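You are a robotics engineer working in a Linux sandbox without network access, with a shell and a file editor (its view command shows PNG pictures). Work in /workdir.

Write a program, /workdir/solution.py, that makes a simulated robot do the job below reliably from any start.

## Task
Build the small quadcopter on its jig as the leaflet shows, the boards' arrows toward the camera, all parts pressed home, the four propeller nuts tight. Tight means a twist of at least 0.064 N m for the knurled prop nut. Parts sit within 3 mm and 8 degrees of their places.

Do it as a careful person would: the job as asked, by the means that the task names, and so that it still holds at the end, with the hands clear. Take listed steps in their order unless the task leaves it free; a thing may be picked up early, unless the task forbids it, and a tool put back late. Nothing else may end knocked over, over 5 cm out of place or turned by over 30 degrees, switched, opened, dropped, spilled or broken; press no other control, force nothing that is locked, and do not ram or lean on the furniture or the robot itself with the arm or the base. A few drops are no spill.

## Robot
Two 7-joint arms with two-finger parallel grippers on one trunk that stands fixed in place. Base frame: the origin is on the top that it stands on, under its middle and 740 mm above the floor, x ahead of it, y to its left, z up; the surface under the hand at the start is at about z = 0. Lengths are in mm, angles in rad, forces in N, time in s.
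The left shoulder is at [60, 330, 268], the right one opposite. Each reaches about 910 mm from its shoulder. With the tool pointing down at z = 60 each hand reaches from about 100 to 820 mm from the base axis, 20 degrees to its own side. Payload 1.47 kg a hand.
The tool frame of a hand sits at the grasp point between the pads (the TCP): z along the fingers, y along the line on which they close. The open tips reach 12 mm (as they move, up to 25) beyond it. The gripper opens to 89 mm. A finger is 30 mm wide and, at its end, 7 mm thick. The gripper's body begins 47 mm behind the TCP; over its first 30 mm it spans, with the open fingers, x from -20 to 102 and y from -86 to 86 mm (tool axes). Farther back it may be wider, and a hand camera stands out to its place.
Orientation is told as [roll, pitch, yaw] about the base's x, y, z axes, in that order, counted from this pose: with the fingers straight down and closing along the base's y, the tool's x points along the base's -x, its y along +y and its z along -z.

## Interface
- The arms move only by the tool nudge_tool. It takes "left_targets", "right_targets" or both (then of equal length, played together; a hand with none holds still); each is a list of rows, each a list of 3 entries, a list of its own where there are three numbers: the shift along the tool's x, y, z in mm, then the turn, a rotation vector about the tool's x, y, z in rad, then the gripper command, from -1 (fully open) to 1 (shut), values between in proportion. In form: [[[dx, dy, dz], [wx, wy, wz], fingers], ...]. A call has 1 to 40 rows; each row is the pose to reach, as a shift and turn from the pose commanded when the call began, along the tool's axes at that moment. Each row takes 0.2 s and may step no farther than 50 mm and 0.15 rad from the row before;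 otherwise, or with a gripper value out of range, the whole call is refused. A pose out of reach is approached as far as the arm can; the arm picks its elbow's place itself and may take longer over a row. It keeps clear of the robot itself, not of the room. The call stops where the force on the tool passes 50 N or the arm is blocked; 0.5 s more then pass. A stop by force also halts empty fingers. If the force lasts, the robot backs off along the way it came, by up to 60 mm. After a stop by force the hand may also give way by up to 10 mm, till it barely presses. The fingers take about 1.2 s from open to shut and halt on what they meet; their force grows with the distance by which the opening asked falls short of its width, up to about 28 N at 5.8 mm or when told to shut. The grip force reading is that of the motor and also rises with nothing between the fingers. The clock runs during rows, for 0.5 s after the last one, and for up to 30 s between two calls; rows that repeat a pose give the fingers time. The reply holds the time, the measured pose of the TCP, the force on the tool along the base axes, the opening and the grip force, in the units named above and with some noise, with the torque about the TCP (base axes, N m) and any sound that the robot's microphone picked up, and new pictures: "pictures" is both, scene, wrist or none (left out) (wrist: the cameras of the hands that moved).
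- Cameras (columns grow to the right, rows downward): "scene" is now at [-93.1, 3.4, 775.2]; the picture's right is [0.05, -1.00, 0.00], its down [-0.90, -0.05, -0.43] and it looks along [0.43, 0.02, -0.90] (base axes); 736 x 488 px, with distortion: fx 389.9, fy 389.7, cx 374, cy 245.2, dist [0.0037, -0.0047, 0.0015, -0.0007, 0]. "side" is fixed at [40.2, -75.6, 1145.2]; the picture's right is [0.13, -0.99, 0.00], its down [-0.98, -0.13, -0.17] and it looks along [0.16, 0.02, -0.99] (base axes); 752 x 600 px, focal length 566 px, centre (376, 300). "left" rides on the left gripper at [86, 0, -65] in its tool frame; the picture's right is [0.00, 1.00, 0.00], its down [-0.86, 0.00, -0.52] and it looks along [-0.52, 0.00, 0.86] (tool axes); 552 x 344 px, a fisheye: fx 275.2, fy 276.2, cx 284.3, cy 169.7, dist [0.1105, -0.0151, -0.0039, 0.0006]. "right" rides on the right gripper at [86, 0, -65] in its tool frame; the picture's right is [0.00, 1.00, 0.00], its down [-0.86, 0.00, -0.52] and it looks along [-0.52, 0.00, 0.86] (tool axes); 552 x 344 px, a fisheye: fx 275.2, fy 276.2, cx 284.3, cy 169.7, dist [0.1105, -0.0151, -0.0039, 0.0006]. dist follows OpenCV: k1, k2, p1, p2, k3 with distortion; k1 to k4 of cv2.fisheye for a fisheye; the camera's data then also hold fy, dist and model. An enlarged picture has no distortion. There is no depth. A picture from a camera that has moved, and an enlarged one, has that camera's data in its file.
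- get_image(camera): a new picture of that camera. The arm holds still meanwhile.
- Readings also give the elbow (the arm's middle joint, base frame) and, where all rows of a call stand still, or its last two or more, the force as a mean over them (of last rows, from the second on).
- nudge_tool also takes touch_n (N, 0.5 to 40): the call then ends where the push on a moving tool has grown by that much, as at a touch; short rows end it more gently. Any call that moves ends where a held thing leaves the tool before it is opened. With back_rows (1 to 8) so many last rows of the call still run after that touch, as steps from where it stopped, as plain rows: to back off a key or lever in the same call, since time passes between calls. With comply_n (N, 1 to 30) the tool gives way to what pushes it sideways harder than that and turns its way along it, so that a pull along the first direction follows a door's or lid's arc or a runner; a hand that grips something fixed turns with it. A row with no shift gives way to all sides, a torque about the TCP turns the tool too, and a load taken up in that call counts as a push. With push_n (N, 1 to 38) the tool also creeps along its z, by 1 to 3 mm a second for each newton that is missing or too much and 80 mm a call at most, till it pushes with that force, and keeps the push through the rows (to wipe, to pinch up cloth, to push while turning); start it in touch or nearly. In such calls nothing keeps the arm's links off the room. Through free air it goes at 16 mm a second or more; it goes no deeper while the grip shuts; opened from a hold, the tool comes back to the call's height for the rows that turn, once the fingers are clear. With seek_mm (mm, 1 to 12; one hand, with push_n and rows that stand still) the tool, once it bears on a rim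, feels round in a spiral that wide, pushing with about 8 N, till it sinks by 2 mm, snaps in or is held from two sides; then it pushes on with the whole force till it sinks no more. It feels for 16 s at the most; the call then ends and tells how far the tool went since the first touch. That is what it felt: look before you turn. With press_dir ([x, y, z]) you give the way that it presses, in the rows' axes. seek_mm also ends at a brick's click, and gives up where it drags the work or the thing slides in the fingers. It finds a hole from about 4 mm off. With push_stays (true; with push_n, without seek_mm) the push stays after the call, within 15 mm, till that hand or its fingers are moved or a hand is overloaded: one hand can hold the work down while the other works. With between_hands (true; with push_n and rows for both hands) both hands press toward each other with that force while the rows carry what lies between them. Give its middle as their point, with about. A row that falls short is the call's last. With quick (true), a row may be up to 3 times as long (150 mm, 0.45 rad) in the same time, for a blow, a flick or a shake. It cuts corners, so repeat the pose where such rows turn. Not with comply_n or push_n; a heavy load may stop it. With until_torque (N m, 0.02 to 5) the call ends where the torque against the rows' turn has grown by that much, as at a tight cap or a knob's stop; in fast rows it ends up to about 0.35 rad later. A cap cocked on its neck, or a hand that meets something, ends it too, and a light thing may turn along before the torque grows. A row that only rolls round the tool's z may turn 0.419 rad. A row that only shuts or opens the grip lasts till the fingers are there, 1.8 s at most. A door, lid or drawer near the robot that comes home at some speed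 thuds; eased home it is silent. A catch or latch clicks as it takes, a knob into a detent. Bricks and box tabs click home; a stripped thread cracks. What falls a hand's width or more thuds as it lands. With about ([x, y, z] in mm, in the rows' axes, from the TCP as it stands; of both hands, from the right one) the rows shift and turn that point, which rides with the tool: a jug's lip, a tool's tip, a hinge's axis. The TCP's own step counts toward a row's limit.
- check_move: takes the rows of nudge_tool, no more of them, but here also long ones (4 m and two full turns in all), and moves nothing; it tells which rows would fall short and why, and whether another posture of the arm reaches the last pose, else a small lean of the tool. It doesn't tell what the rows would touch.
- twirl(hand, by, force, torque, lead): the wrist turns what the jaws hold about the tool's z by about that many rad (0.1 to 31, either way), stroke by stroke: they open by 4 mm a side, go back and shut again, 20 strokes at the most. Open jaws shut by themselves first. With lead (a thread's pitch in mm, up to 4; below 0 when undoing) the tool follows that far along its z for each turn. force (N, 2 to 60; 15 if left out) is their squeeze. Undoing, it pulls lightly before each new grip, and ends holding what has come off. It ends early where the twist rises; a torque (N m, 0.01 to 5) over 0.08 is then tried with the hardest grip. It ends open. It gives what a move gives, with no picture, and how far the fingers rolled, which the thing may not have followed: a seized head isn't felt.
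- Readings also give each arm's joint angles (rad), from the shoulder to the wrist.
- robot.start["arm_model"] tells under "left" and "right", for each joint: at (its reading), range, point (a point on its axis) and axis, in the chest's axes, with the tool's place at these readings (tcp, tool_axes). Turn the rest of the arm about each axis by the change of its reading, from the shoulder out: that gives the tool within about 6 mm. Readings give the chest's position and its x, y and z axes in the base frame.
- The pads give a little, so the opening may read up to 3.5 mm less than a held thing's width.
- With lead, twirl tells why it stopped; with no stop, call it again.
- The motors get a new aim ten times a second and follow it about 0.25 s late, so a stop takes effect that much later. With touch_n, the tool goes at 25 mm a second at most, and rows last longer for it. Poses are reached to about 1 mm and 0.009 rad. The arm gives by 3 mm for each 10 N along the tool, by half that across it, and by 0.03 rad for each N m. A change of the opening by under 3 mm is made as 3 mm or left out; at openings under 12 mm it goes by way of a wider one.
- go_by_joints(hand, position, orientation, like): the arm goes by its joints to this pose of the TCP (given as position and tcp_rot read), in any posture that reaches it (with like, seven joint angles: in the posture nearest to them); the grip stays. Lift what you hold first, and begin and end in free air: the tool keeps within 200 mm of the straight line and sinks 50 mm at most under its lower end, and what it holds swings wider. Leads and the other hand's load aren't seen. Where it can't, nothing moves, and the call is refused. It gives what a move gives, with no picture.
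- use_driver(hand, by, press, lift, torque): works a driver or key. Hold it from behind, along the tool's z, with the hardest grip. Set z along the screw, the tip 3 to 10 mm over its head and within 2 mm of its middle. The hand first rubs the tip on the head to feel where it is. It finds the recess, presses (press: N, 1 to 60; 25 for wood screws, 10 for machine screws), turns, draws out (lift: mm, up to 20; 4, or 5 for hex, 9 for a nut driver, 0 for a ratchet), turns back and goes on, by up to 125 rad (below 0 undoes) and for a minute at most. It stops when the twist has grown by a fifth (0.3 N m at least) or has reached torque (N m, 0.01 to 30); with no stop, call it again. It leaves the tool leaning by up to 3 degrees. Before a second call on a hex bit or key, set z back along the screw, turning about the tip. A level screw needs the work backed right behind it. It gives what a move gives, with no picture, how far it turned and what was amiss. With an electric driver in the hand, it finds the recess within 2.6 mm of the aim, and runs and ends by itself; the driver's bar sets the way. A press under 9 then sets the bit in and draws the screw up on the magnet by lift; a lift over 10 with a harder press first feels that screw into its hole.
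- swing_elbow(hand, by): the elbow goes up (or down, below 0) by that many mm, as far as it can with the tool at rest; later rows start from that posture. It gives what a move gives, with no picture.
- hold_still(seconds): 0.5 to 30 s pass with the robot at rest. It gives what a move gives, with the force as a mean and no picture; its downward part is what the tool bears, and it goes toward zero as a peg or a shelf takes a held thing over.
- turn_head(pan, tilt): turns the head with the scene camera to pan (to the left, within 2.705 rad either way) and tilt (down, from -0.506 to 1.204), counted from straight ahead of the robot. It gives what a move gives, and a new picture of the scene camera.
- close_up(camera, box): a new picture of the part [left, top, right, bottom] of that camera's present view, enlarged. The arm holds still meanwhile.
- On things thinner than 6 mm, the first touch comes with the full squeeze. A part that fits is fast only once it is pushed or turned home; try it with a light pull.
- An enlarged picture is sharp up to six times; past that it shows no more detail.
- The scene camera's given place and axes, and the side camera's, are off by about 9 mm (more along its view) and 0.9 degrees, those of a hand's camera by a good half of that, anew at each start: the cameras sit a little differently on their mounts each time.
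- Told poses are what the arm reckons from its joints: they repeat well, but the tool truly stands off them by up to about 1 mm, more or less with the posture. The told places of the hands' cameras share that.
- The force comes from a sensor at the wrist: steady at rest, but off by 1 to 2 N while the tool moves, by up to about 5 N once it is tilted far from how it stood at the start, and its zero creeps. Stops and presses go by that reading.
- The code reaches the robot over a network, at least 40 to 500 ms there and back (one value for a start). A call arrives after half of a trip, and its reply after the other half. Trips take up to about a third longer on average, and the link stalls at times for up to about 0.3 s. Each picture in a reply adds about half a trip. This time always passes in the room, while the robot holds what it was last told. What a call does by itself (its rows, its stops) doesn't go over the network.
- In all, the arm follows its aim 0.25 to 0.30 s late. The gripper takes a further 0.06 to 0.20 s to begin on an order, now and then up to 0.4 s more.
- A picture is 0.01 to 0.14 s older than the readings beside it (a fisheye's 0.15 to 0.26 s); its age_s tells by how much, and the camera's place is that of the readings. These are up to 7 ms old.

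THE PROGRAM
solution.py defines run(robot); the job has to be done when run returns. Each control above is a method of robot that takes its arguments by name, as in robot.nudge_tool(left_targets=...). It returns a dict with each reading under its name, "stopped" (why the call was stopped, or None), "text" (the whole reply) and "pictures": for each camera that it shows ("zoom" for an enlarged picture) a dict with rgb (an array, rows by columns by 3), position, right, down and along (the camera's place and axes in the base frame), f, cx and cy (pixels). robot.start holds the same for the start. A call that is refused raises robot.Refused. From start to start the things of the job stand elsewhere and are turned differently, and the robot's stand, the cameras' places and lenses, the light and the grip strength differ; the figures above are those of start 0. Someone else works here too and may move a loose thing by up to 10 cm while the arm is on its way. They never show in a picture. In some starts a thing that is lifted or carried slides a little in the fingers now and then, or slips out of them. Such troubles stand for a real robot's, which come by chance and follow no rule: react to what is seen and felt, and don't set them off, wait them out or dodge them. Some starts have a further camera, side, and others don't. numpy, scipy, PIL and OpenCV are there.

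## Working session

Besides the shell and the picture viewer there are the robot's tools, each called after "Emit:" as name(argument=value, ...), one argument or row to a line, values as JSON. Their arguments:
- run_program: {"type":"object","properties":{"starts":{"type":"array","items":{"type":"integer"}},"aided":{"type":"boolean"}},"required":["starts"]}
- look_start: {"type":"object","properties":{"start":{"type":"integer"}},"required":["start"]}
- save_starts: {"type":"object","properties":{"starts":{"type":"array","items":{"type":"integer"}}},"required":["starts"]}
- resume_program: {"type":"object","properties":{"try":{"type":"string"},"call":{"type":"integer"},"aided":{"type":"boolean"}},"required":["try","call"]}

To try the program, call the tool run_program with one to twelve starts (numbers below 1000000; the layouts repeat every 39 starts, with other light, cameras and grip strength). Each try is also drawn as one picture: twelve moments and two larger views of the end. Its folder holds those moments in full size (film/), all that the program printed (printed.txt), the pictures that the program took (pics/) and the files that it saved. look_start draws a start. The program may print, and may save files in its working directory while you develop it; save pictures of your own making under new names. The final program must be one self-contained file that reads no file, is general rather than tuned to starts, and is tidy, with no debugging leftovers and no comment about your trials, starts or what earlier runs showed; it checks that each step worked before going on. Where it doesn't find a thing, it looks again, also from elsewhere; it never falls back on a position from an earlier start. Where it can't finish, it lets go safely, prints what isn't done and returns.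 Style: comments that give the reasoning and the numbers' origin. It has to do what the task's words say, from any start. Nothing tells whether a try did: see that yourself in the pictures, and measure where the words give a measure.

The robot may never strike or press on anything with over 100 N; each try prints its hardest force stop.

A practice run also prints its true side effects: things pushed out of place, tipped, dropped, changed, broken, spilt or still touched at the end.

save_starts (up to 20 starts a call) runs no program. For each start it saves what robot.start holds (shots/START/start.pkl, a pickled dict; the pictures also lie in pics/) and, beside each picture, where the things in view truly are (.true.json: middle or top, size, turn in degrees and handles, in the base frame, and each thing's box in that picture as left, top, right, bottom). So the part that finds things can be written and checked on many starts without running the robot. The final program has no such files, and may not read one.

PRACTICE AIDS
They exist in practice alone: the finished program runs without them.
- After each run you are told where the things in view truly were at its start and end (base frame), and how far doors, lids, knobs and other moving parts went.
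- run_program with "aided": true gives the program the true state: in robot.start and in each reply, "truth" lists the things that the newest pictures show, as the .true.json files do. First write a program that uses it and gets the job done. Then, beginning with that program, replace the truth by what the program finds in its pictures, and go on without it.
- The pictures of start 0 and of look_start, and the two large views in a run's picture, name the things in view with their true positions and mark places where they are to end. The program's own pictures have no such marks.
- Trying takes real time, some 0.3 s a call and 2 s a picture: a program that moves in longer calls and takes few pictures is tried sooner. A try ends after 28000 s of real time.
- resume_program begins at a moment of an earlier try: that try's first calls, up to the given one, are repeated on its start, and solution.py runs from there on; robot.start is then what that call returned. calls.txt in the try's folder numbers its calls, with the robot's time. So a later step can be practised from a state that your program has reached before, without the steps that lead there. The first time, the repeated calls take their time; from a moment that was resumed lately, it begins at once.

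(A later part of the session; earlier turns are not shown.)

```bash
cd /workdir && cat src/45_finding.py
```

```text
# ---------------------------------------------------------------------------------------------
# Finding things: colour tells where to look, the edges tell whether it is there.
# ---------------------------------------------------------------------------------------------

def blobs(view, mask, size, level, most=14):
    """Where patches of a mask, about size mm across, lie at that height; the clearest first."""
    sigma = size / 3 * view.scale(view.on_level(view.size / 2, level))
    shrink = max(1, int(sigma / 2))
    mask = cv2.blur(mask.astype(np.float32), (shrink, shrink))[::shrink, ::shrink]
    inner, outer = (cv2.GaussianBlur(mask, (0, 0), k * sigma / shrink) for k in (1, 2))
    standing_out = inner - outer
    peaks = np.argwhere((standing_out == ndimage.maximum_filter(standing_out, 7)) & (standing_out > 0.03))
    peaks = peaks[np.argsort(-standing_out[tuple(peaks.T)])][:most]
    return view.on_level(shrink * peaks[:, ::-1], level)


def colour_share(view, kind, pose):
    """How fully a part at this pose shows its colours; three of four spots count as all."""
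    return np.prod([min(1.0, 1.3 * view.lookup(view.tint(colour), spots).mean()) for colour, spots in kind.marks(pose)])


def period_of(kind, pose):
    """The turn about the vertical after which a part in this pose looks the same; 0 if any does."""
    return kind.period if abs(pose[2, 2]) > 0.999 or (kind is RECEIVER and abs(pose[2, 0]) > 0.999) else 2 * np.pi


def headings(kind, pose, step):
    """Turns that move a part's rim by step mm, over one period."""
    period = period_of(kind, pose)
    count = max(1, int(period * kind.radius / step))
    return np.arange(count) * period / count


def match(view, kind, poses, reach, grain):
    """The best of these poses, slid by up to reach mm, with its merit from edges and colour."""
    found = [(score * (0.25 + 0.75 * colour_share(view, kind, pose)), pose)
             for score, pose in search(view, kind.shape, poses, reach, grain)]
    return max(found, key=lambda entry: entry[0], default=(0.0, poses[0]))


def swivelled(kind, pose, angles):
    """The pose turned about the vertical through the part's middle."""
    return [about(carry(pose, kind.middle), turn(z=angle)) @ pose for angle in angles]


def locate(view, kind, poses, reach):
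    """(merit, pose) of a part that lies within reach of one of these poses, in two rounds."""
    pose = match(view, kind, poses, reach, 0.6)[1]
    angles = np.arange(-4, 5) * 0.5 / kind.radius if period_of(kind, pose) else [0]
    return match(view, kind, swivelled(kind, pose, angles), 2.0, 0.3)


def sightings(view, kind, rests, sift, ignored=np.False_):
    """Parts of a kind that a view may show in one of these rests.

    Patches of its colour, but for those in the mask ignored, propose places; sift gives those worth a try.
    """
    grain = max(0.7, 1.0 / view.scale(view.on_level(view.size / 2, 0)))
    found = []
    for rest in rests:
        colour, spots = kind.marks(rest)[0]
        middle, size = spots.mean(0), np.sort(np.ptp(spots[:, :2], axis=0)).mean() + 6
        for place in sift(blobs(view, view.tint(colour) & ~ignored, size, middle[2])):
            poses = [shift(*place) @ turn(z=angle) @ shift(*-middle) @ rest for angle in headings(kind, rest, 4.0)]
            merit, pose = match(view, kind, poses, 3 + 0.3 * size, grain)
            # The first rest is the usual one; another has to fit clearly better.
            found.append(Part(kind, pose, merit if rest is rests[0] else 0.9 * merit))
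    return found


def find_frame(view):
    """(merit, pose) of the frame. Two of its red motor caps, side by side, propose a pose.

    From afar its two ends look alike.
    """
    best = 0.0, None
    caps = blobs(view, view.tint("red"), 22, FRAME_HEIGHT + 16)
    for (first, second), i in itertools.product(itertools.permutations(caps, 2), range(4)):
        a, b = np.array(MOTORS[i - 1]), np.array(MOTORS[i])
        if abs(np.linalg.norm(second - first) - np.linalg.norm(b - a)) > 6:
            continue
        angle = np.arctan2(*(second - first)[1::-1]) - np.arctan2(*(b - a)[::-1])
        pose = shift(*(first + second) / 2) @ turn(z=angle) @ shift(*-(a + b) / 2, -16)
        if view.lookup(view.tint("red"), carry(pose, np.c_[MOTORS, np.full(4, 16)])).sum() >= 3:
            best = max([best] + search(view, FRAME, [pose], 5, 1.0), key=lambda entry: entry[0])
    return best


def home_in(view, shape, pose, reach, depth):
    """(score, pose) of the frame in the view of a camera whose own place is not known yet.

    It may show up to reach mm aside, and depth mm nearer or farther than the camera is told.
    """
    sight = unit(pose[:3, 3] - view.eye)
    for share, (farther, angle) in itertools.product((1, 0.5, 0.2), ((depth, 0), (0, 0.08))):
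        poses = [shift(*sight * farther * step) @ pose @ turn(z=angle * step) for step in np.linspace(-share, share, 9)]
        score, pose = (search(view, shape, poses, reach * share ** 2 + 3, 0.5 + 0.5 * share) or [(0.0, pose)])[0]
    return score, pose


def find_leaflet(view, table):
    """The leaflet's pose. It stands about 200 mm behind the table's origin, under the frame.

    Its paper and print are less brown than the table, the wall and the boxes round it.
    """
    sheet, pose = LEAFLET[0], table @ shift(-200)
    for step in (16, 8, 4, 2):
        rims = [np.vstack([points for points, _ in sheet.rim(sheet.half, 0, 15)]) * (1 + side * (step + 1) / sheet.half)
                for side in (-1, 1)]
        poses = [pose @ shift(x, y) @ turn(z=angle / 200) for x, y, angle in step * grid_of(*[range(-4, 5)] * 3)]
        pixels = view.project([carry(pose @ sheet.pose, rims) for pose in poses])
        red, _, blue = np.moveaxis(view.sample(pixels) + 5, -1, 0)
        contrast = np.clip(-np.diff(np.log(blue / red), axis=1), -0.25, 0.25)
        pose = poses[np.argmax((contrast * view.shows(pixels[:, 1:])).sum((1, 2)))]
    return pose


def arrow_turn(view, pose):
    """(clearness, turn) that brings a board's x along its white arrow.

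    The arrow spans from (8, +-6) to (17, 0). Each row and column of the pattern sums to
    nothing, so only slanted edges score, and chips and glare do not.
    """
    spots = grid_of(np.arange(8.5, 17.1, 0.5), np.arange(-6, 6.1, 0.5), [5.8])
    pattern = 1.0 * (np.abs(spots[:, 1]) < (17 - spots[:, 0]) * 6 / 9).reshape(18, -1)
    pattern -= pattern.mean(0)
    pattern -= pattern.mean(1)[:, None]
    colours = np.array([view.sample(view.project(carry(pose @ turn(z=i * np.pi / 2), spots))) for i in range(4)])
    light = np.log(colours.min(2) + 10)
    light = np.maximum(light, np.median(light))                # dark chips count as plain board
    scores = light @ pattern.ravel() / np.sum(pattern ** 2)
    return scores.max() - max(0.0, np.sort(scores)[-2]), turn(z=scores.argmax() * np.pi / 2)


def top_mark(view, kind, pose):
    """How clearly a view shows what marks a part's top: 1 and more is clear. None if it cannot tell.

    The marks are a board's arrow, the receiver's LED and the dark bands of the battery's label.
    """
    def colours(*spots):
        return view.sample(view.project(carry(pose, grid_of(*spots)))) + 5

    if unit(view.eye - pose[:3, 3]) @ pose[:3, 2] < 0.2:
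        return None
    if kind is RECEIVER:
        red, green, blue = colours(range(-4, 5), range(-7, 8), [18.3]).T
        greenness = np.log(2 * green / (red + blue))
        return (np.sort(greenness)[-5] - np.median(greenness)) / 0.17
    if kind is BATTERY:
        label, bands = (np.median(colours((-x, x), range(-12, 13, 3), [23])) for x in (21, 27))
        return np.log(label / bands) / 0.35
    return arrow_turn(view, pose)[0] / 0.15 if kind in BOARDS else None


def along_blades(view, kind, pose):
    """A propeller's pose, turned to where its colour lies round the hub."""
    angles = np.radians(np.arange(-30, 31))
    radii = np.r_[-34:-11, 12:35]
    points = np.stack([np.outer(np.cos(angles), radii), np.outer(np.sin(angles), radii),
                       np.full((len(angles), len(radii)), 4.5)], -1)
    weight = view.lookup(view.tint(*kind.colours), carry(pose, points)).sum(1)
    return pose @ turn(z=weight @ angles / max(1, weight.sum()))


def overlap(first, second):
    """Whether two sightings claim the same spot. Only the antenna or a fallen part may lie on another kind."""
    apart = np.linalg.norm(first.centre() - second.centre())
    on_top = first.kind is not second.kind and any(part.kind is ANTENNA or part.fallen for part in (first, second))
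    if on_top or apart > first.kind.radius + second.kind.radius:
        return False
    if first.kind is second.kind and apart < 0.7 * first.kind.radius:
        return True
    for one, other in ((first, second), (second, first)):
        footprint = cv2.convexHull(other.cloud()[:, :2].astype(np.float32))
        if cv2.pointPolygonTest(footprint, tuple(one.centre()[:2]), True) > -4:
            return True
    return False


def fallen_pose(kind, place, views):
    """The fit of a part that lies anyhow within 27 mm of a place, from three views or more.

    All its turns are tried coarsely and the best ones finely. Most parts look much alike from
    several sides, so the winner is also tried turned by quarters.
    """
    def colourfulness(pose):
        shares = [[min(1.0, 1.3 * view.lookup(view.tint(colour), carry(pose, spots)).mean())
                   for colour, spots in kind.lying.items()] for view in views]
        return 0.25 + 0.75 * np.prod(shares, axis=1).mean()

    def best_of(poses, reach, grain):
        found = search_in_space(views, kind.shape, poses, carry(poses[0], kind.middle), reach, grain)
        return [pose for score, pose in sorted(found, key=lambda entry: -entry[0] * colourfulness(entry[1]))]

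    def fitted(pose, height=3.0, tilt=0.1):
        return refine(views, kind.shape, pose, (3, 3, height, tilt, tilt, 0.1), shift(*carry(pose, kind.middle)),
                      reaches=(3, 2.5, 2, 1.5, 1, 0.6, 0.4))

    def worth(fit):
        marks = [mark for mark in (top_mark(view, kind, fit.pose) for view in views) if mark is not None]
        return (np.sqrt(fit.share * fit.hits) * colourfulness(fit.pose) * (kind.lowest(fit.pose) > -4)
                * (0.85 + 0.15 * np.clip(max(marks, default=1), 0, 2)))

    def flat(pose):
        """The fit with the nearest face level, and on the table or a plate if it is near one."""
        up = pose[:3, np.abs(pose[2, :3]).argmax()]
        axis = np.cross(up * np.sign(up[2]), [0, 0, 1])
        pose = about(carry(pose, kind.middle), turn(*unit(axis) * np.arcsin(np.linalg.norm(axis)))) @ pose
        drop = min(kind.lowest(pose), kind.lowest(pose) - PLATE_HEIGHT, key=abs)
        return fitted(shift(z=-drop) @ pose, 0.01, 0.002) if abs(drop) < 4.4 else fitted(pose, tilt=0.002)

    step, grain = np.pi / (12 if kind.radius < 40 else 18), 0.6 + kind.radius / 60
    poses = [shift(*place) @ turn(z=angle) @ attitude @ shift(*-kind.middle)
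             for attitude in kind.attitudes(step) for angle in headings(kind, attitude, step * kind.radius)]
    fits = []
    for pose in best_of(poses, 27, grain)[:10]:
        near = [about(carry(pose, kind.middle), turn(*by)) @ pose for by in grid_of(*[(-0.09, 0, 0.09)] * 3)]
        fits.append(fitted(best_of(near, 4 * grain, grain / 2)[0]))
    best = max(fits, key=worth).pose
    fits += [fitted(best @ about(kind.middle * [0, 0, 1], turn(*quarters)))
             for quarters in Rotation.create_group("O").as_rotvec()]
    fits.sort(key=worth, reverse=True)
    # Lying flat is the rule; a tilted pose has to fit clearly better.
    lying_flat = max((flat(fit.pose) for fit in fits[:8]), key=worth)
    fit = fits[0] if worth(fits[0]) > 1.1 * worth(lying_flat) else lying_flat
    # Of the turns about its z that look alike, the one with x lowest is taken, as in the usual rests.
    spins = np.arange(0, 6.28, kind.period or 0.01)
    return fit._replace(pose=min((fit.pose @ turn(z=spin) for spin in spins), key=lambda pose: pose[2, 0]))


def measure(part, views):
    """Refines a loose part's pose from close views. Tells whether it is known well enough now."""
    kind, view = part.kind, views[-1]
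    if part.fallen:
        if len(views) < 3:
            return False
        fit = fallen_pose(kind, part.centre(), views)
        # True parts reach 0.75 and more, the hub of a propeller 0.58.
        if fit.share < (0.5 if kind in PROPELLERS else 0.66):
            return False
        part.pose = along_blades(view, kind, fit.pose) if kind in PROPELLERS else fit.pose
        if kind in BOARDS and not part.is_lying():
            part.pose = part.pose @ max((arrow_turn(view, part.pose) for view in views), key=lambda entry: entry[0])[1]
        return True
    if kind is ANTENNA:
        # It may lie with an end on something; two views tell its height and slope.
        head = kind.colours["green"].mean(0)
        level = shift(*carry(part.pose, head)) @ turn(z=np.arctan2(part.pose[1, 2], part.pose[0, 2]))
        fits = []
        for rest in kind.rests:
            start = level @ shift(*-carry(rest, head)[:2], -level[2, 3]) @ rest
            pose = locate(view, kind, swivelled(kind, start, np.arange(-3, 4) * 0.07), 10)[1]
            fits.append(refine(views, kind.shape, pose, (0.5, 3, 3, 0.05, 0.08, 0.001) * np.array([6, 1, 1, 1, 1, 1]),
                               pose @ shift(z=33), reaches=(3, 2, 1.5, 1, 0.6, 0.4)))
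        fit = max(fits, key=lambda fit: fit.share)
        part.pose = fit.pose
        return len(views) > 1 and fit.share > 0.5
    poses = swivelled(kind, part.pose, np.arange(-2, 3) * 2.5 / kind.radius)
    if kind is RECEIVER:
        # From afar, a standing one looks much like a lying one.
        poses += [shift(*part.centre()[:2]) @ turn(z=angle) @ kind.grounded(rest)
                  for rest in kind.rests for angle in headings(kind, rest, 2.0)]
    pose = locate(view, kind, poses, 4)[1]
    fit = refine([view], kind.shape, pose, (2, 2, 0.3, 0.003, 0.003, 0.05 if kind.period else 0.001))
    part.pose = fit.pose
    if fit.share < (0.55 if colour_share(view, kind, fit.pose) > 0.3 else 0.75):
        return False
    if kind in PROPELLERS:
        part.pose = along_blades(view, kind, along_blades(view, kind, part.pose))
    if kind in BOARDS:
        part.pose = part.pose @ arrow_turn(view, part.pose)[1]
    if kind is RECEIVER:
        part.pose = max((part.pose @ about(kind.middle, turn(x=i * np.pi / 2)) for i in range(4)),
                        key=lambda pose: top_mark(view, kind, pose) or 0)
    return kind not in (*BOARDS, RECEIVER) or (top_mark(view, kind, part.pose) or 0) > 1


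def hand_eye(shots, shape, frame):
    """The hand camera's error and the frame's pose that agree best with (tool pose, picture) shots, or None."""
    def mount(error):
        return HAND_CAMERA @ as_pose(error) @ inverse(HAND_CAMERA)

    def mismatch(unknowns):
        pose = as_pose([*unknowns[6:9], 0, 0, unknowns[9]])
        # The camera is told to within about 8 mm and 0.01 rad; the table is the base's level.
        terms = [unknowns[:6] / [8, 8, 8, 0.01, 0.01, 0.01], [(unknowns[8] - FRAME_HEIGHT) / 0.2]]
        for tool, in_camera, weights in sights:
            seen = tool @ mount(unknowns[:6]) @ in_camera
            terms.append(weights @ np.r_[(seen - pose)[:3, 3], as_step(seen @ inverse(pose))[3:]])
        return np.concatenate(terms)

    unknowns = np.r_[np.zeros(6), frame[:2, 3], FRAME_HEIGHT, heading(frame)]
    for attempt in range(4):
        frame, sights = as_pose([*unknowns[6:9], 0, 0, unknowns[9]]), []
        for tool, picture in shots:
            camera = tool @ mount(unknowns[:6])
            view = View(picture, camera @ inverse(tool))
            start = frame if attempt else home_in(view, shape, frame, 60, 30)[1]
            fit = refine([view], shape, start, (4, 4, 4, 0.02, 0.02, 0.03), reaches=(2, 1.5, 1, 0.7, 0.5, 0.5))
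            if fit.share > 0.45:
                # The arm's own pose is good to about 0.4 mm and 0.002 rad.
                spread = np.linalg.inv(fit.info + 1e-6 * np.eye(6)) + np.diag([0.4] * 3 + [0.002] * 3) ** 2
                sights.append((tool, inverse(camera) @ fit.pose, np.linalg.inv(np.linalg.cholesky(spread))))
        unknowns = least_squares(mismatch, unknowns, loss="soft_l1", f_scale=2.0).x
    if len(sights) < 3:
        return None
    frame, error = as_pose([*unknowns[6:9], 0, 0, unknowns[9]]), mount(unknowns[:6])
    # These close views also tell the frame's front from its rear.
    views = [View(picture, tool @ error @ inverse(tool)) for tool, picture in shots]
    return error, max(frame, frame @ turn(z=np.pi),
                      key=lambda pose: sum(search(view, shape, [pose], 1)[0][0] for view in views))
```

```bash
cd /workdir && cat src/50_arm.py src/55_room.py
```

```text
# ---------------------------------------------------------------------------------------------
# The arms.
# ---------------------------------------------------------------------------------------------

FULL_OPENING = 89.0
FINGER_HALF_WIDTH = 16.0
HAND_CAMERA = shift(86, 0, -65)                     # its place in the tool frame
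HAND_CAMERA_AXIS = np.array([-0.517, 0.0, 0.856])


class Trouble(Exception):
    """A step did not go as planned and has to be tried anew."""


class Hopeless(Exception):
    """A step cannot be done."""


def tip_reach(opening):
    """How far the tips reach beyond the TCP; measured by touching the table."""
    return np.interp(opening, [0, 16, 28, 40, 55, 70, 89], [24.3, 25.2, 25.1, 24.2, 22.4, 18.7, 12.2])


def finger_shape(opening, closed=None):
    """The fingers with their links, and the room they pass in closing; measured in pictures."""
    closed = opening if closed is None else closed
    tip, shape = tip_reach(closed), []
    for side in (1, -1):
        for width, thickness, back, front in ((32, 7, 41, 0), (20, 13.7, 48, 10.5)):
            inner, outer = closed / 2, opening / 2 + thickness
            shape.append(box(width, outer - inner, tip - back, tip - front, (0, side * (inner + outer) / 2)))
        shape.append(rod((0, side * (opening / 2 + 10), tip - 51), (0, side * (opening / 2 + 43), tip - 70), 14))
    return shape


@functools.lru_cache(None)
def hand_model(opening, closed):
    """The hand up to the wrist, as solids and as points."""
    fingers = finger_shape(opening, closed)
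    body = [box(55, 104, -100, -47, (3.5, 0)), box(76, 104, -155, -100), box(26, 60, -121, -82, (-46, 0)),
            box(76, 34, -100, -64, (69, 0)), cylinder(96, -290, -155)]
    return fingers + body, np.vstack([cloud_of(fingers, 5), cloud_of(body, 16)])


class Kinematics:
    """The arm model that the robot tells, used to choose postures."""

    def __init__(self, model, chest):
        self.at, self.limits = np.array(model["at"]), np.array(model["range"])
        self.points = np.array(model["point"]) + chest
        self.axes = unit(np.array(model["axis"]))
        self.tool = shift(*(np.array(model["tcp"]) + chest))
        self.tool[:3, :3] = Rotation.from_matrix(np.array(model["tool_axes"]).T).as_matrix()
        self.base = self.points[0] * [1, 1, 0]

    def forward(self, q):
        """The tool's pose, and a point on each joint's axis with that axis."""
        chain, points, axes = np.eye(4), [], []
        for point, axis, angle in zip(self.points, self.axes, q - self.at):
            points.append(chain[:3, :3] @ point + chain[:3, 3])
            axes.append(chain[:3, :3] @ axis)
            joint = turn(*(axis * angle))
            joint[:3, 3] = point - joint[:3, :3] @ point
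            chain = chain @ joint
        return chain @ self.tool, np.array(points), np.array(axes)

    def _solve(self, pose, swivel):
        """Joint angles for a pose with the elbow up and the third joint at swivel, or None."""
        x, y, _ = pose[:3, 3] - 200 * pose[:3, 2] - self.base
        q = np.array([np.arctan2(y, x) * self.axes[0, 2] - swivel, 0.2, swivel, 2.1, 0, 1.0, 0])
        q[6] = as_step(inverse(self.forward(q)[0]) @ pose)[5] * np.sign(self.axes[6] @ self.tool[:3, 2])
        free = [0, 1, 3, 4, 5, 6]
        for _ in range(30):
            now, points, axes = self.forward(q)
            error = np.r_[(pose - now)[:3, 3] / 300, cv2.Rodrigues(pose[:3, :3] @ now[:3, :3].T)[0].ravel()]
            if np.abs(error).max() < 2e-3:
                q[[0, 4, 6]] = wrap(q[[0, 4, 6]])
                return q
            slopes = np.vstack([np.cross(axes, now[:3, 3] - points).T / 300, axes.T])[:, free]
            step = slopes.T @ np.linalg.solve(slopes @ slopes.T + 1e-4 * np.eye(6), error)
            q[free] += step / max(1.0, np.abs(step).max() / 0.4)
        return None

    def posture(self, pose, reserve=1.0):
        """Joint angles for a pose, or None. With the full reserve, the arm can work round the pose.

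        Near the base the elbow folds fully; swinging it aside gains some room there.
        """
        spare = reserve * np.array([0.1, 0.1, 0.1, 0.01, 0.1, 0.1, 0.2])
        for swivel in (0.0, 0.4, -0.4, 0.8, -0.8):
            q = self._solve(pose, swivel)
            if q is None or q[3] < 0.35 + 0.4 * reserve or abs(q[6]) > self.limits[6, 1] - spare[6]:
                return None
            if np.all(q > self.limits[:, 0] + spare) and np.all(q < self.limits[:, 1] - spare):
                return q
        return None


class Arm:
    """One arm with its gripper and hand camera."""

    def __init__(self, robot, side):
        self.robot, self.side = robot, side
        self.kin = Kinematics(robot.start["arm_model"][side], np.array(robot.start["chest position"]))
        self.lens = robot.start["pictures"][side]
        self.mount = np.eye(4)              # error of the told camera, in the tool frame
        self.frame = None                   # the frame's pose as this arm measures it
        self.wood = WOOD_RATIOS
        self.allowed = {}                   # the robot's answers about poses near its body
        self.heard_snap = False
        self.note(robot.start)
        self.aim = self.pose                # the commanded pose, which rows count from
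        self.opening = self.width           # the commanded opening

    def note(self, reply):
        self.reply = reply
        self.pose = shift(*reply[self.side + "_position"])
        self.pose[:3, :3] = Rotation.from_euler("xyz", reply[self.side + "_tcp_rot"]).as_matrix()
        self.pose = self.pose @ FINGERS_DOWN
        self.q = np.array(reply[self.side + "_joint angles"])
        self.width = reply[self.side + "_grip_width"]
        self.squeeze = reply[self.side + "_gripper_force"]
        self.force = np.array(reply[self.side + "_ft_force"])
        self.twist = reply[self.side + "_wrist_torque"][2]
        self.heard_snap |= "heard: snap" in reply["text"]
        return reply

    def _rows(self, steps, opening):
        grip = float(np.clip(1 - 2 * opening / FULL_OPENING, -1, 1))
        return {self.side + "_targets": [[step[:3].tolist(), step[3:].tolist(), grip] for step in steps]}

    def _line(self, poses, pace):
        """Rows along straight lines through the poses, at most pace mm and 0.14 rad apart."""
        steps, last, back = [], self.aim, inverse(self.aim)
        for pose in poses:
            step = as_step(inverse(last) @ pose)
            count = int(max(1, np.ceil(np.linalg.norm(step[:3]) / pace), np.ceil(np.linalg.norm(step[3:]) / 0.14)))
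            count = min(count, 40 // len(poses))
            steps += [as_step(back @ last @ as_pose(step * i / count)) for i in range(1, count + 1)]
            last = pose
        return self._rows(steps, self.opening)

    def can_glide(self, pose):
        return "fall short" not in self.robot.check_move(**self._line([pose], 1000))["text"]

    def is_allowed(self, pose, opening):
        """Whether the robot's own check finds any posture for the pose."""
        key = round(opening), *np.rint(pose[:3] * [20, 20, 20, 0.3]).ravel()
        if key not in self.allowed:
            text = self.robot.check_move(**self._rows([as_step(inverse(self.aim) @ pose)], opening))["text"]
            self.allowed[key] = "no clear posture" not in text
        return self.allowed[key]

    def _arrived(self, pose):
        """Tells whether a move reached the pose, and works out what is commanded now.

        A stop leaves that on the move's line. An arm that presses stands off it, by up to 0.7 mm
        for each newton; one that is off without pressing has fallen short and stays where it is.
        """
        line, way = (pose - self.aim)[:3, 3], (self.pose - self.aim)[:3, 3]
        if self.reply["stopped"]:
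            pose = self.aim @ as_pose(as_step(inverse(self.aim) @ pose) * (way @ line) / max(line @ line, 1.0))
        off = as_step(inverse(pose) @ self.pose)
        give = 0.0 if self.reply["stopped"] else np.linalg.norm(self.force)
        near = np.linalg.norm(off[:3]) < 3 + 0.8 * give and np.linalg.norm(off[3:]) < 0.03 + 0.003 * give
        self.aim = pose if near else self.pose
        return near and not self.reply["stopped"]

    def glide(self, *poses, opening=None, pace=45.0, **options):
        """Moves in straight lines. Tells whether the last pose was reached."""
        if opening is not None:
            self.opening = opening
        self.note(self.robot.nudge_tool(**self._line(poses, pace), **options))
        return self._arrived(poses[-1])

    def set_opening(self, opening):
        self.glide(self.aim, opening=opening)
        return self.width

    def lowest(self):
        """The height of the fingers' lowest corner."""
        return carry(self.aim, hand_model(round(self.opening), round(self.opening))[1])[:, 2].min()

    def twirl(self, **options):
        """Turns what is between the fingers. Tells whether its twist ended that."""
        self.note(self.robot.twirl(hand=self.side, **options))
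        self.aim, self.opening = self.pose, self.width
        return "twist" in (self.reply["stopped"] or "")

    def swing(self, pose, q):
        """Goes by the joints into posture q. Tells whether it got there.

        Where turning all joints evenly would lead the tool 200 mm off the straight line, or 50 mm
        under it, the robot takes a way of its own, blind to the room. So a wide arc is halved.
        """
        halfway = self.kin.forward((self.q + q) / 2)[0]
        if np.linalg.norm((halfway - (self.pose + pose) / 2)[:3, 3] * [1, 1, 3]) > 120:
            return self.swing(halfway, (self.q + q) / 2) and self.swing(pose, q)
        angles = Rotation.from_matrix((pose @ FINGERS_DOWN)[:3, :3]).as_euler("xyz")
        try:
            self.note(self.robot.go_by_joints(hand=self.side, position=pose[:3, 3].tolist(),
                                              orientation=angles.tolist(), like=q.tolist()))
        except self.robot.Refused:
            return False
        return self._arrived(pose)

    def photo(self, point, radius):
        """An enlarged picture from the hand camera of what lies within radius of a point."""
        lens = self.lens
        ray = carry(inverse(self.pose @ self.mount @ HAND_CAMERA), point)
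        ray = np.array([ray[1], ray @ np.cross(HAND_CAMERA_AXIS, [0, 1, 0]), ray @ HAND_CAMERA_AXIS])
        angle = np.arctan2(np.hypot(*ray[:2]), ray[2])
        bent = angle * (1 + sum(k * angle ** (2 * i + 2) for i, k in enumerate(lens["dist"])))
        middle = np.array([lens["cx"], lens["cy"]]) + lens["f"] * bent * unit(ray[:2])
        size = np.array(lens["rgb"].shape[1::-1])
        half = np.clip(lens["f"] * np.arctan(radius / np.linalg.norm(ray)), 26, size[1] / 2 - 1)
        middle = np.clip(middle, half, size - half)
        reply = self.robot.close_up(camera=self.side, box=np.r_[middle - half, middle + half].tolist())
        return reply["pictures"]["zoom"]

    def view(self, point, radius):
        """The same as a View, with the camera's error taken out and the fingers as screens."""
        return View(self.photo(point, radius), self.pose @ self.mount @ inverse(self.pose),
                    placed(finger_shape(self.width + 3), self.pose), self.wood)


# ---------------------------------------------------------------------------------------------
# What stands where, and how near a hand would come to it.
# ---------------------------------------------------------------------------------------------

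# In a close view true parts match with 0.5 to 0.9, from the head with 0.4 and more.
# Chance likenesses seldom reach 0.45.
LEAST_MERIT, FAIR_MERIT, SURE_MERIT = 0.3, 0.42, 0.55
TALLEST_LOOSE = 32          # a guard
TALLEST_NEAR = 90           # the boxes by the leaflet and the finished quadcopter

# The workplace round the jig, x toward the robot and y to its right. The table's edge lies 395 mm
# before the jig and the wall as far behind it. The neighbouring places begin 450 mm to its left
# and 570 mm to its right, and their charts, 260 mm tall, a little farther out.
WORKPLACE = np.array([[-320, -460], [390, 560]])
BOUNDS = [box(200, 4000, 0, 2000, (-480, 0)), box(500, 1000, 0, 275, (-200, -1045)),
          box(400, 1000, 0, 275, (-300, 1085))]
# The cardboard boxes on either side of the leaflet, to within 15 mm. They look too like the table to be seen.
BOXES = [box(140, 132, 0, 80, (-296, -343)), box(120, 190, 0, 90, (-312, 410))]
# The right neighbour's tray of leads, with a row of plugs at each end.
BOXES += [box(235, 165, 0, 12, (-18, 530)), box(30, 150, 0, 50, (-120, 535)), box(30, 150, 0, 50, (85, 535))]


class Room:
    """The jig's surroundings, from the frame's pose, the head's view and the places of the arms' bases."""

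    def __init__(self, frame, view, bases):
        self.frame, self.bases = frame, bases
        self.table = frame @ shift(z=-FRAME_HEIGHT) @ turn(z=np.pi * (frame[0, 0] > 0))
        leaflet = find_leaflet(view, self.table)
        self.loose = []                     # Parts on the table
        self.mounted = []                   # Parts on the frame, in the frame's own axes
        self.rack = {}                      # solids under the propellers that were seen on pegs
        self.leaflet = placed(LEAFLET, leaflet)
        # The head's post: pedestal, neck, bracket and pole. Each arm's flange, column and plugs.
        self.plinths = [cylinder(102, 0, 62), cylinder(66, 62, 94), box(194, 50, 93, 120, (-21, 0)),
                        cylinder(72, 90, 128, (-84, 0)), rod((0, 0, 120), (-140, 0, 650), 32)]
        for x, y, _ in bases:
            self.plinths += [cylinder(128, 0, 10, (x, y)), cylinder(100, 0, 160, (x, y)), box(60, 60, 0, 55, (x - 75, y))]
        # Above the columns the shoulders swing.
        self.robot = list(self.plinths)
        for x, y, _ in bases:
            self.robot += [cylinder(130, 150, 200, (x, y)), cylinder(200, 200, 340, (x, y))]
        # The leaflet is only known from afar, so it counts as 3 mm nearer.
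        self.tall = placed(LEAFLET, leaflet @ shift(3)) + self.robot + placed(BOUNDS + BOXES, self.table)
        self.footprints = self.plinths + placed(BOXES, self.table) + placed([box(200, 400, 0, 9, (-115, 0))], leaflet)
        self.fixed_cloud = cloud_of(FRAME + JIG)
        self.overviews, self.last_sight = [], None

    def add(self, part):
        self.loose.append(part)
        if part.is_on_peg() and part.merit > 0.5:
            self.rack[tuple(np.rint(part.pose[:2, 3] / 25))] = cylinder(92, 0, 8.5, part.pose[:2, 3])

    def remove(self, part):
        self.loose.remove(part)
        if part.is_on_peg():
            self.rack[tuple(part.pose[:2, 3])] = cylinder(8, 0, 28, part.pose[:2, 3])

    def assembly(self):
        """The frame with what is mounted, in its own axes."""
        return FRAME + [solid for part in self.mounted for solid in part.shape()]

    def on_table(self, points, or_jig=False):
        """Which points lie where a part of the kit could."""
        local = carry(inverse(self.table), points)[:, :2]
        inside = np.all((local > WORKPLACE[0]) & (local < WORKPLACE[1]), axis=1)
        solids = self.footprints + ([] if or_jig else placed(JIG[:1], self.frame))
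        return inside & (np.min([solid.distance(points * [1, 1, 0] + [0, 0, 4]) for solid in solids], axis=0) > 5)

    def table_points(self, pitch):
        points = carry(self.table, grid_of(*(np.arange(*span, pitch) for span in WORKPLACE.T), [0]))
        return points[self.on_table(points)]

    def needed(self, kind):
        return sum(seat.kind is kind for seat in SEATS) - sum(part.kind is kind for part in self.mounted)

    def wanting(self):
        """The kinds of which fewer have been seen for sure than are still needed."""
        return [kind for kind in KINDS
                if sum(part.kind is kind and part.merit > SURE_MERIT for part in self.loose) < self.needed(kind)]

    def likely(self):
        """The loose parts, without the doubtful sightings that exceed the number still needed."""
        return [part for part in self.loose if part.merit > SURE_MERIT or self.needed(part.kind) > sum(
            other.kind is part.kind and other.merit > part.merit for other in self.loose)]

    def cloud(self, without=()):
        """Points on all low things."""
        clouds = [carry(self.frame, cloud) for cloud in [self.fixed_cloud] + [p.cloud() for p in self.mounted]]
        clouds += [part.cloud() for part in self.likely() if part not in without]
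        return np.vstack(clouds + [cloud_of([solid], 5) for solid in self.rack.values()])

    def cloud_near(self, point, without=()):
        """Those that a hand at this point could meet."""
        points = self.cloud(without)
        # The hand widens upward, so tall things count from farther off.
        return points[np.hypot(*(points - point)[:, :2].T) < 70 + 2.5 * points[:, 2]]

    def look_alikes(self, kind):
        """Points on what is known and shares a colour with this kind. Plain colours show on everything."""
        hues = set(kind.lying) & set(HUES)
        clouds = [cloud_of(FRAME)] if hues <= {"red"} else []
        clouds += [part.cloud() for part in self.mounted if not hues or hues & set(part.kind.colours)]
        return np.vstack([carry(self.frame, cloud) for cloud in clouds] + [np.zeros((0, 3))] + [
            part.cloud() for part in self.likely()
            if part.merit > SURE_MERIT and (not hues or hues & set(part.kind.colours))])

    def masked(self, view):
        """Where a view shows the quadcopter, its jig, the leaflet or the robot."""
        return view.covered(placed(self.assembly() + JIG, self.frame) + self.leaflet + self.plinths + view.screens, 1)

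    def hidden(self, points, eye, screens=()):
        """Which points something tall hides from eye."""
        return np.any([solid.hides(points, eye) for solid in [*self.tall, *screens]], axis=0)

    @staticmethod
    def bare(view):
        return cv2.morphologyEx(view.tint("wood").astype(np.uint8), cv2.MORPH_CLOSE, np.ones((5, 5))) > 0

    def known(self, view):
        """Where a view shows bare table, the rack or a loose part that has been found."""
        solids = [solid for part in self.likely() for solid in part.shape()]
        return self.bare(view) | view.covered(solids + list(self.rack.values()), 3)

    def sight(self, view):
        """A view with the masks of where it shows nothing unknown, and where it is blocked."""
        fixed = view.covered(placed(self.assembly() + JIG, self.frame) + self.leaflet, 3)
        return view, self.known(view) | fixed, view.covered(view.screens, 2)

    def seen_free(self, points):
        """Which points a camera has looked through. For low ones the newest sight decides."""
        free = np.zeros(len(points), bool)
        for view, clear, _ in self.overviews:
            free |= view.lookup(clear, points)
        if self.last_sight:
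            view, clear, hidden = self.last_sight
            free &= ~view.lookup(~hidden, points) | (points[:, 2] > TALLEST_LOOSE)
            free |= view.lookup(clear & ~hidden, points)
        return free

    def gap_to_tall(self, points):
        return min(solid.distance(points).min() for solid in self.tall)

    def clearance(self, points):
        """How far these points of a hand and its load are from all that they could meet in passing."""
        return min(points[:, 2].min() - TALLEST_NEAR + 5, self.gap_to_tall(points))

    def risk(self, tool, opening, closed, cloud):
        """What it costs to have the hand at this pose among the points of cloud; inf: it would hit."""
        solids, points = hand_model(opening, closed)
        points, near = carry(tool, points), np.inf
        # The robot keeps its fingertips about 85 mm off the axes of the arms' bases.
        tips = carry(tool, grid_of([0], (-opening / 2 - 3, opening / 2 + 3), [tip_reach(opening)]))
        leeway = min(np.hypot(*(tips - base)[:, :2].T).min() for base in self.bases) - 83
        if leeway < 0 or points[:, 2].min() < 0:
            return np.inf
        cloud = carry(inverse(tool), cloud)
        for solid in solids:
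            close = cloud[np.abs(cloud[:, 2] - solid.pose[2, 3]) < np.linalg.norm(solid.half) + 10]
            near = min(near, solid.distance(close).min(initial=np.inf))
            if near < 0.6:
                return np.inf
        far = self.gap_to_tall(points)
        if far < 2:
            return np.inf
        unseen = ~self.seen_free(points[points[:, 2] < TALLEST_NEAR])
        return 10 * np.exp(-np.array([near / 2.5, far / 15, leeway / 8])).sum() + 0.25 * unseen.sum()
```

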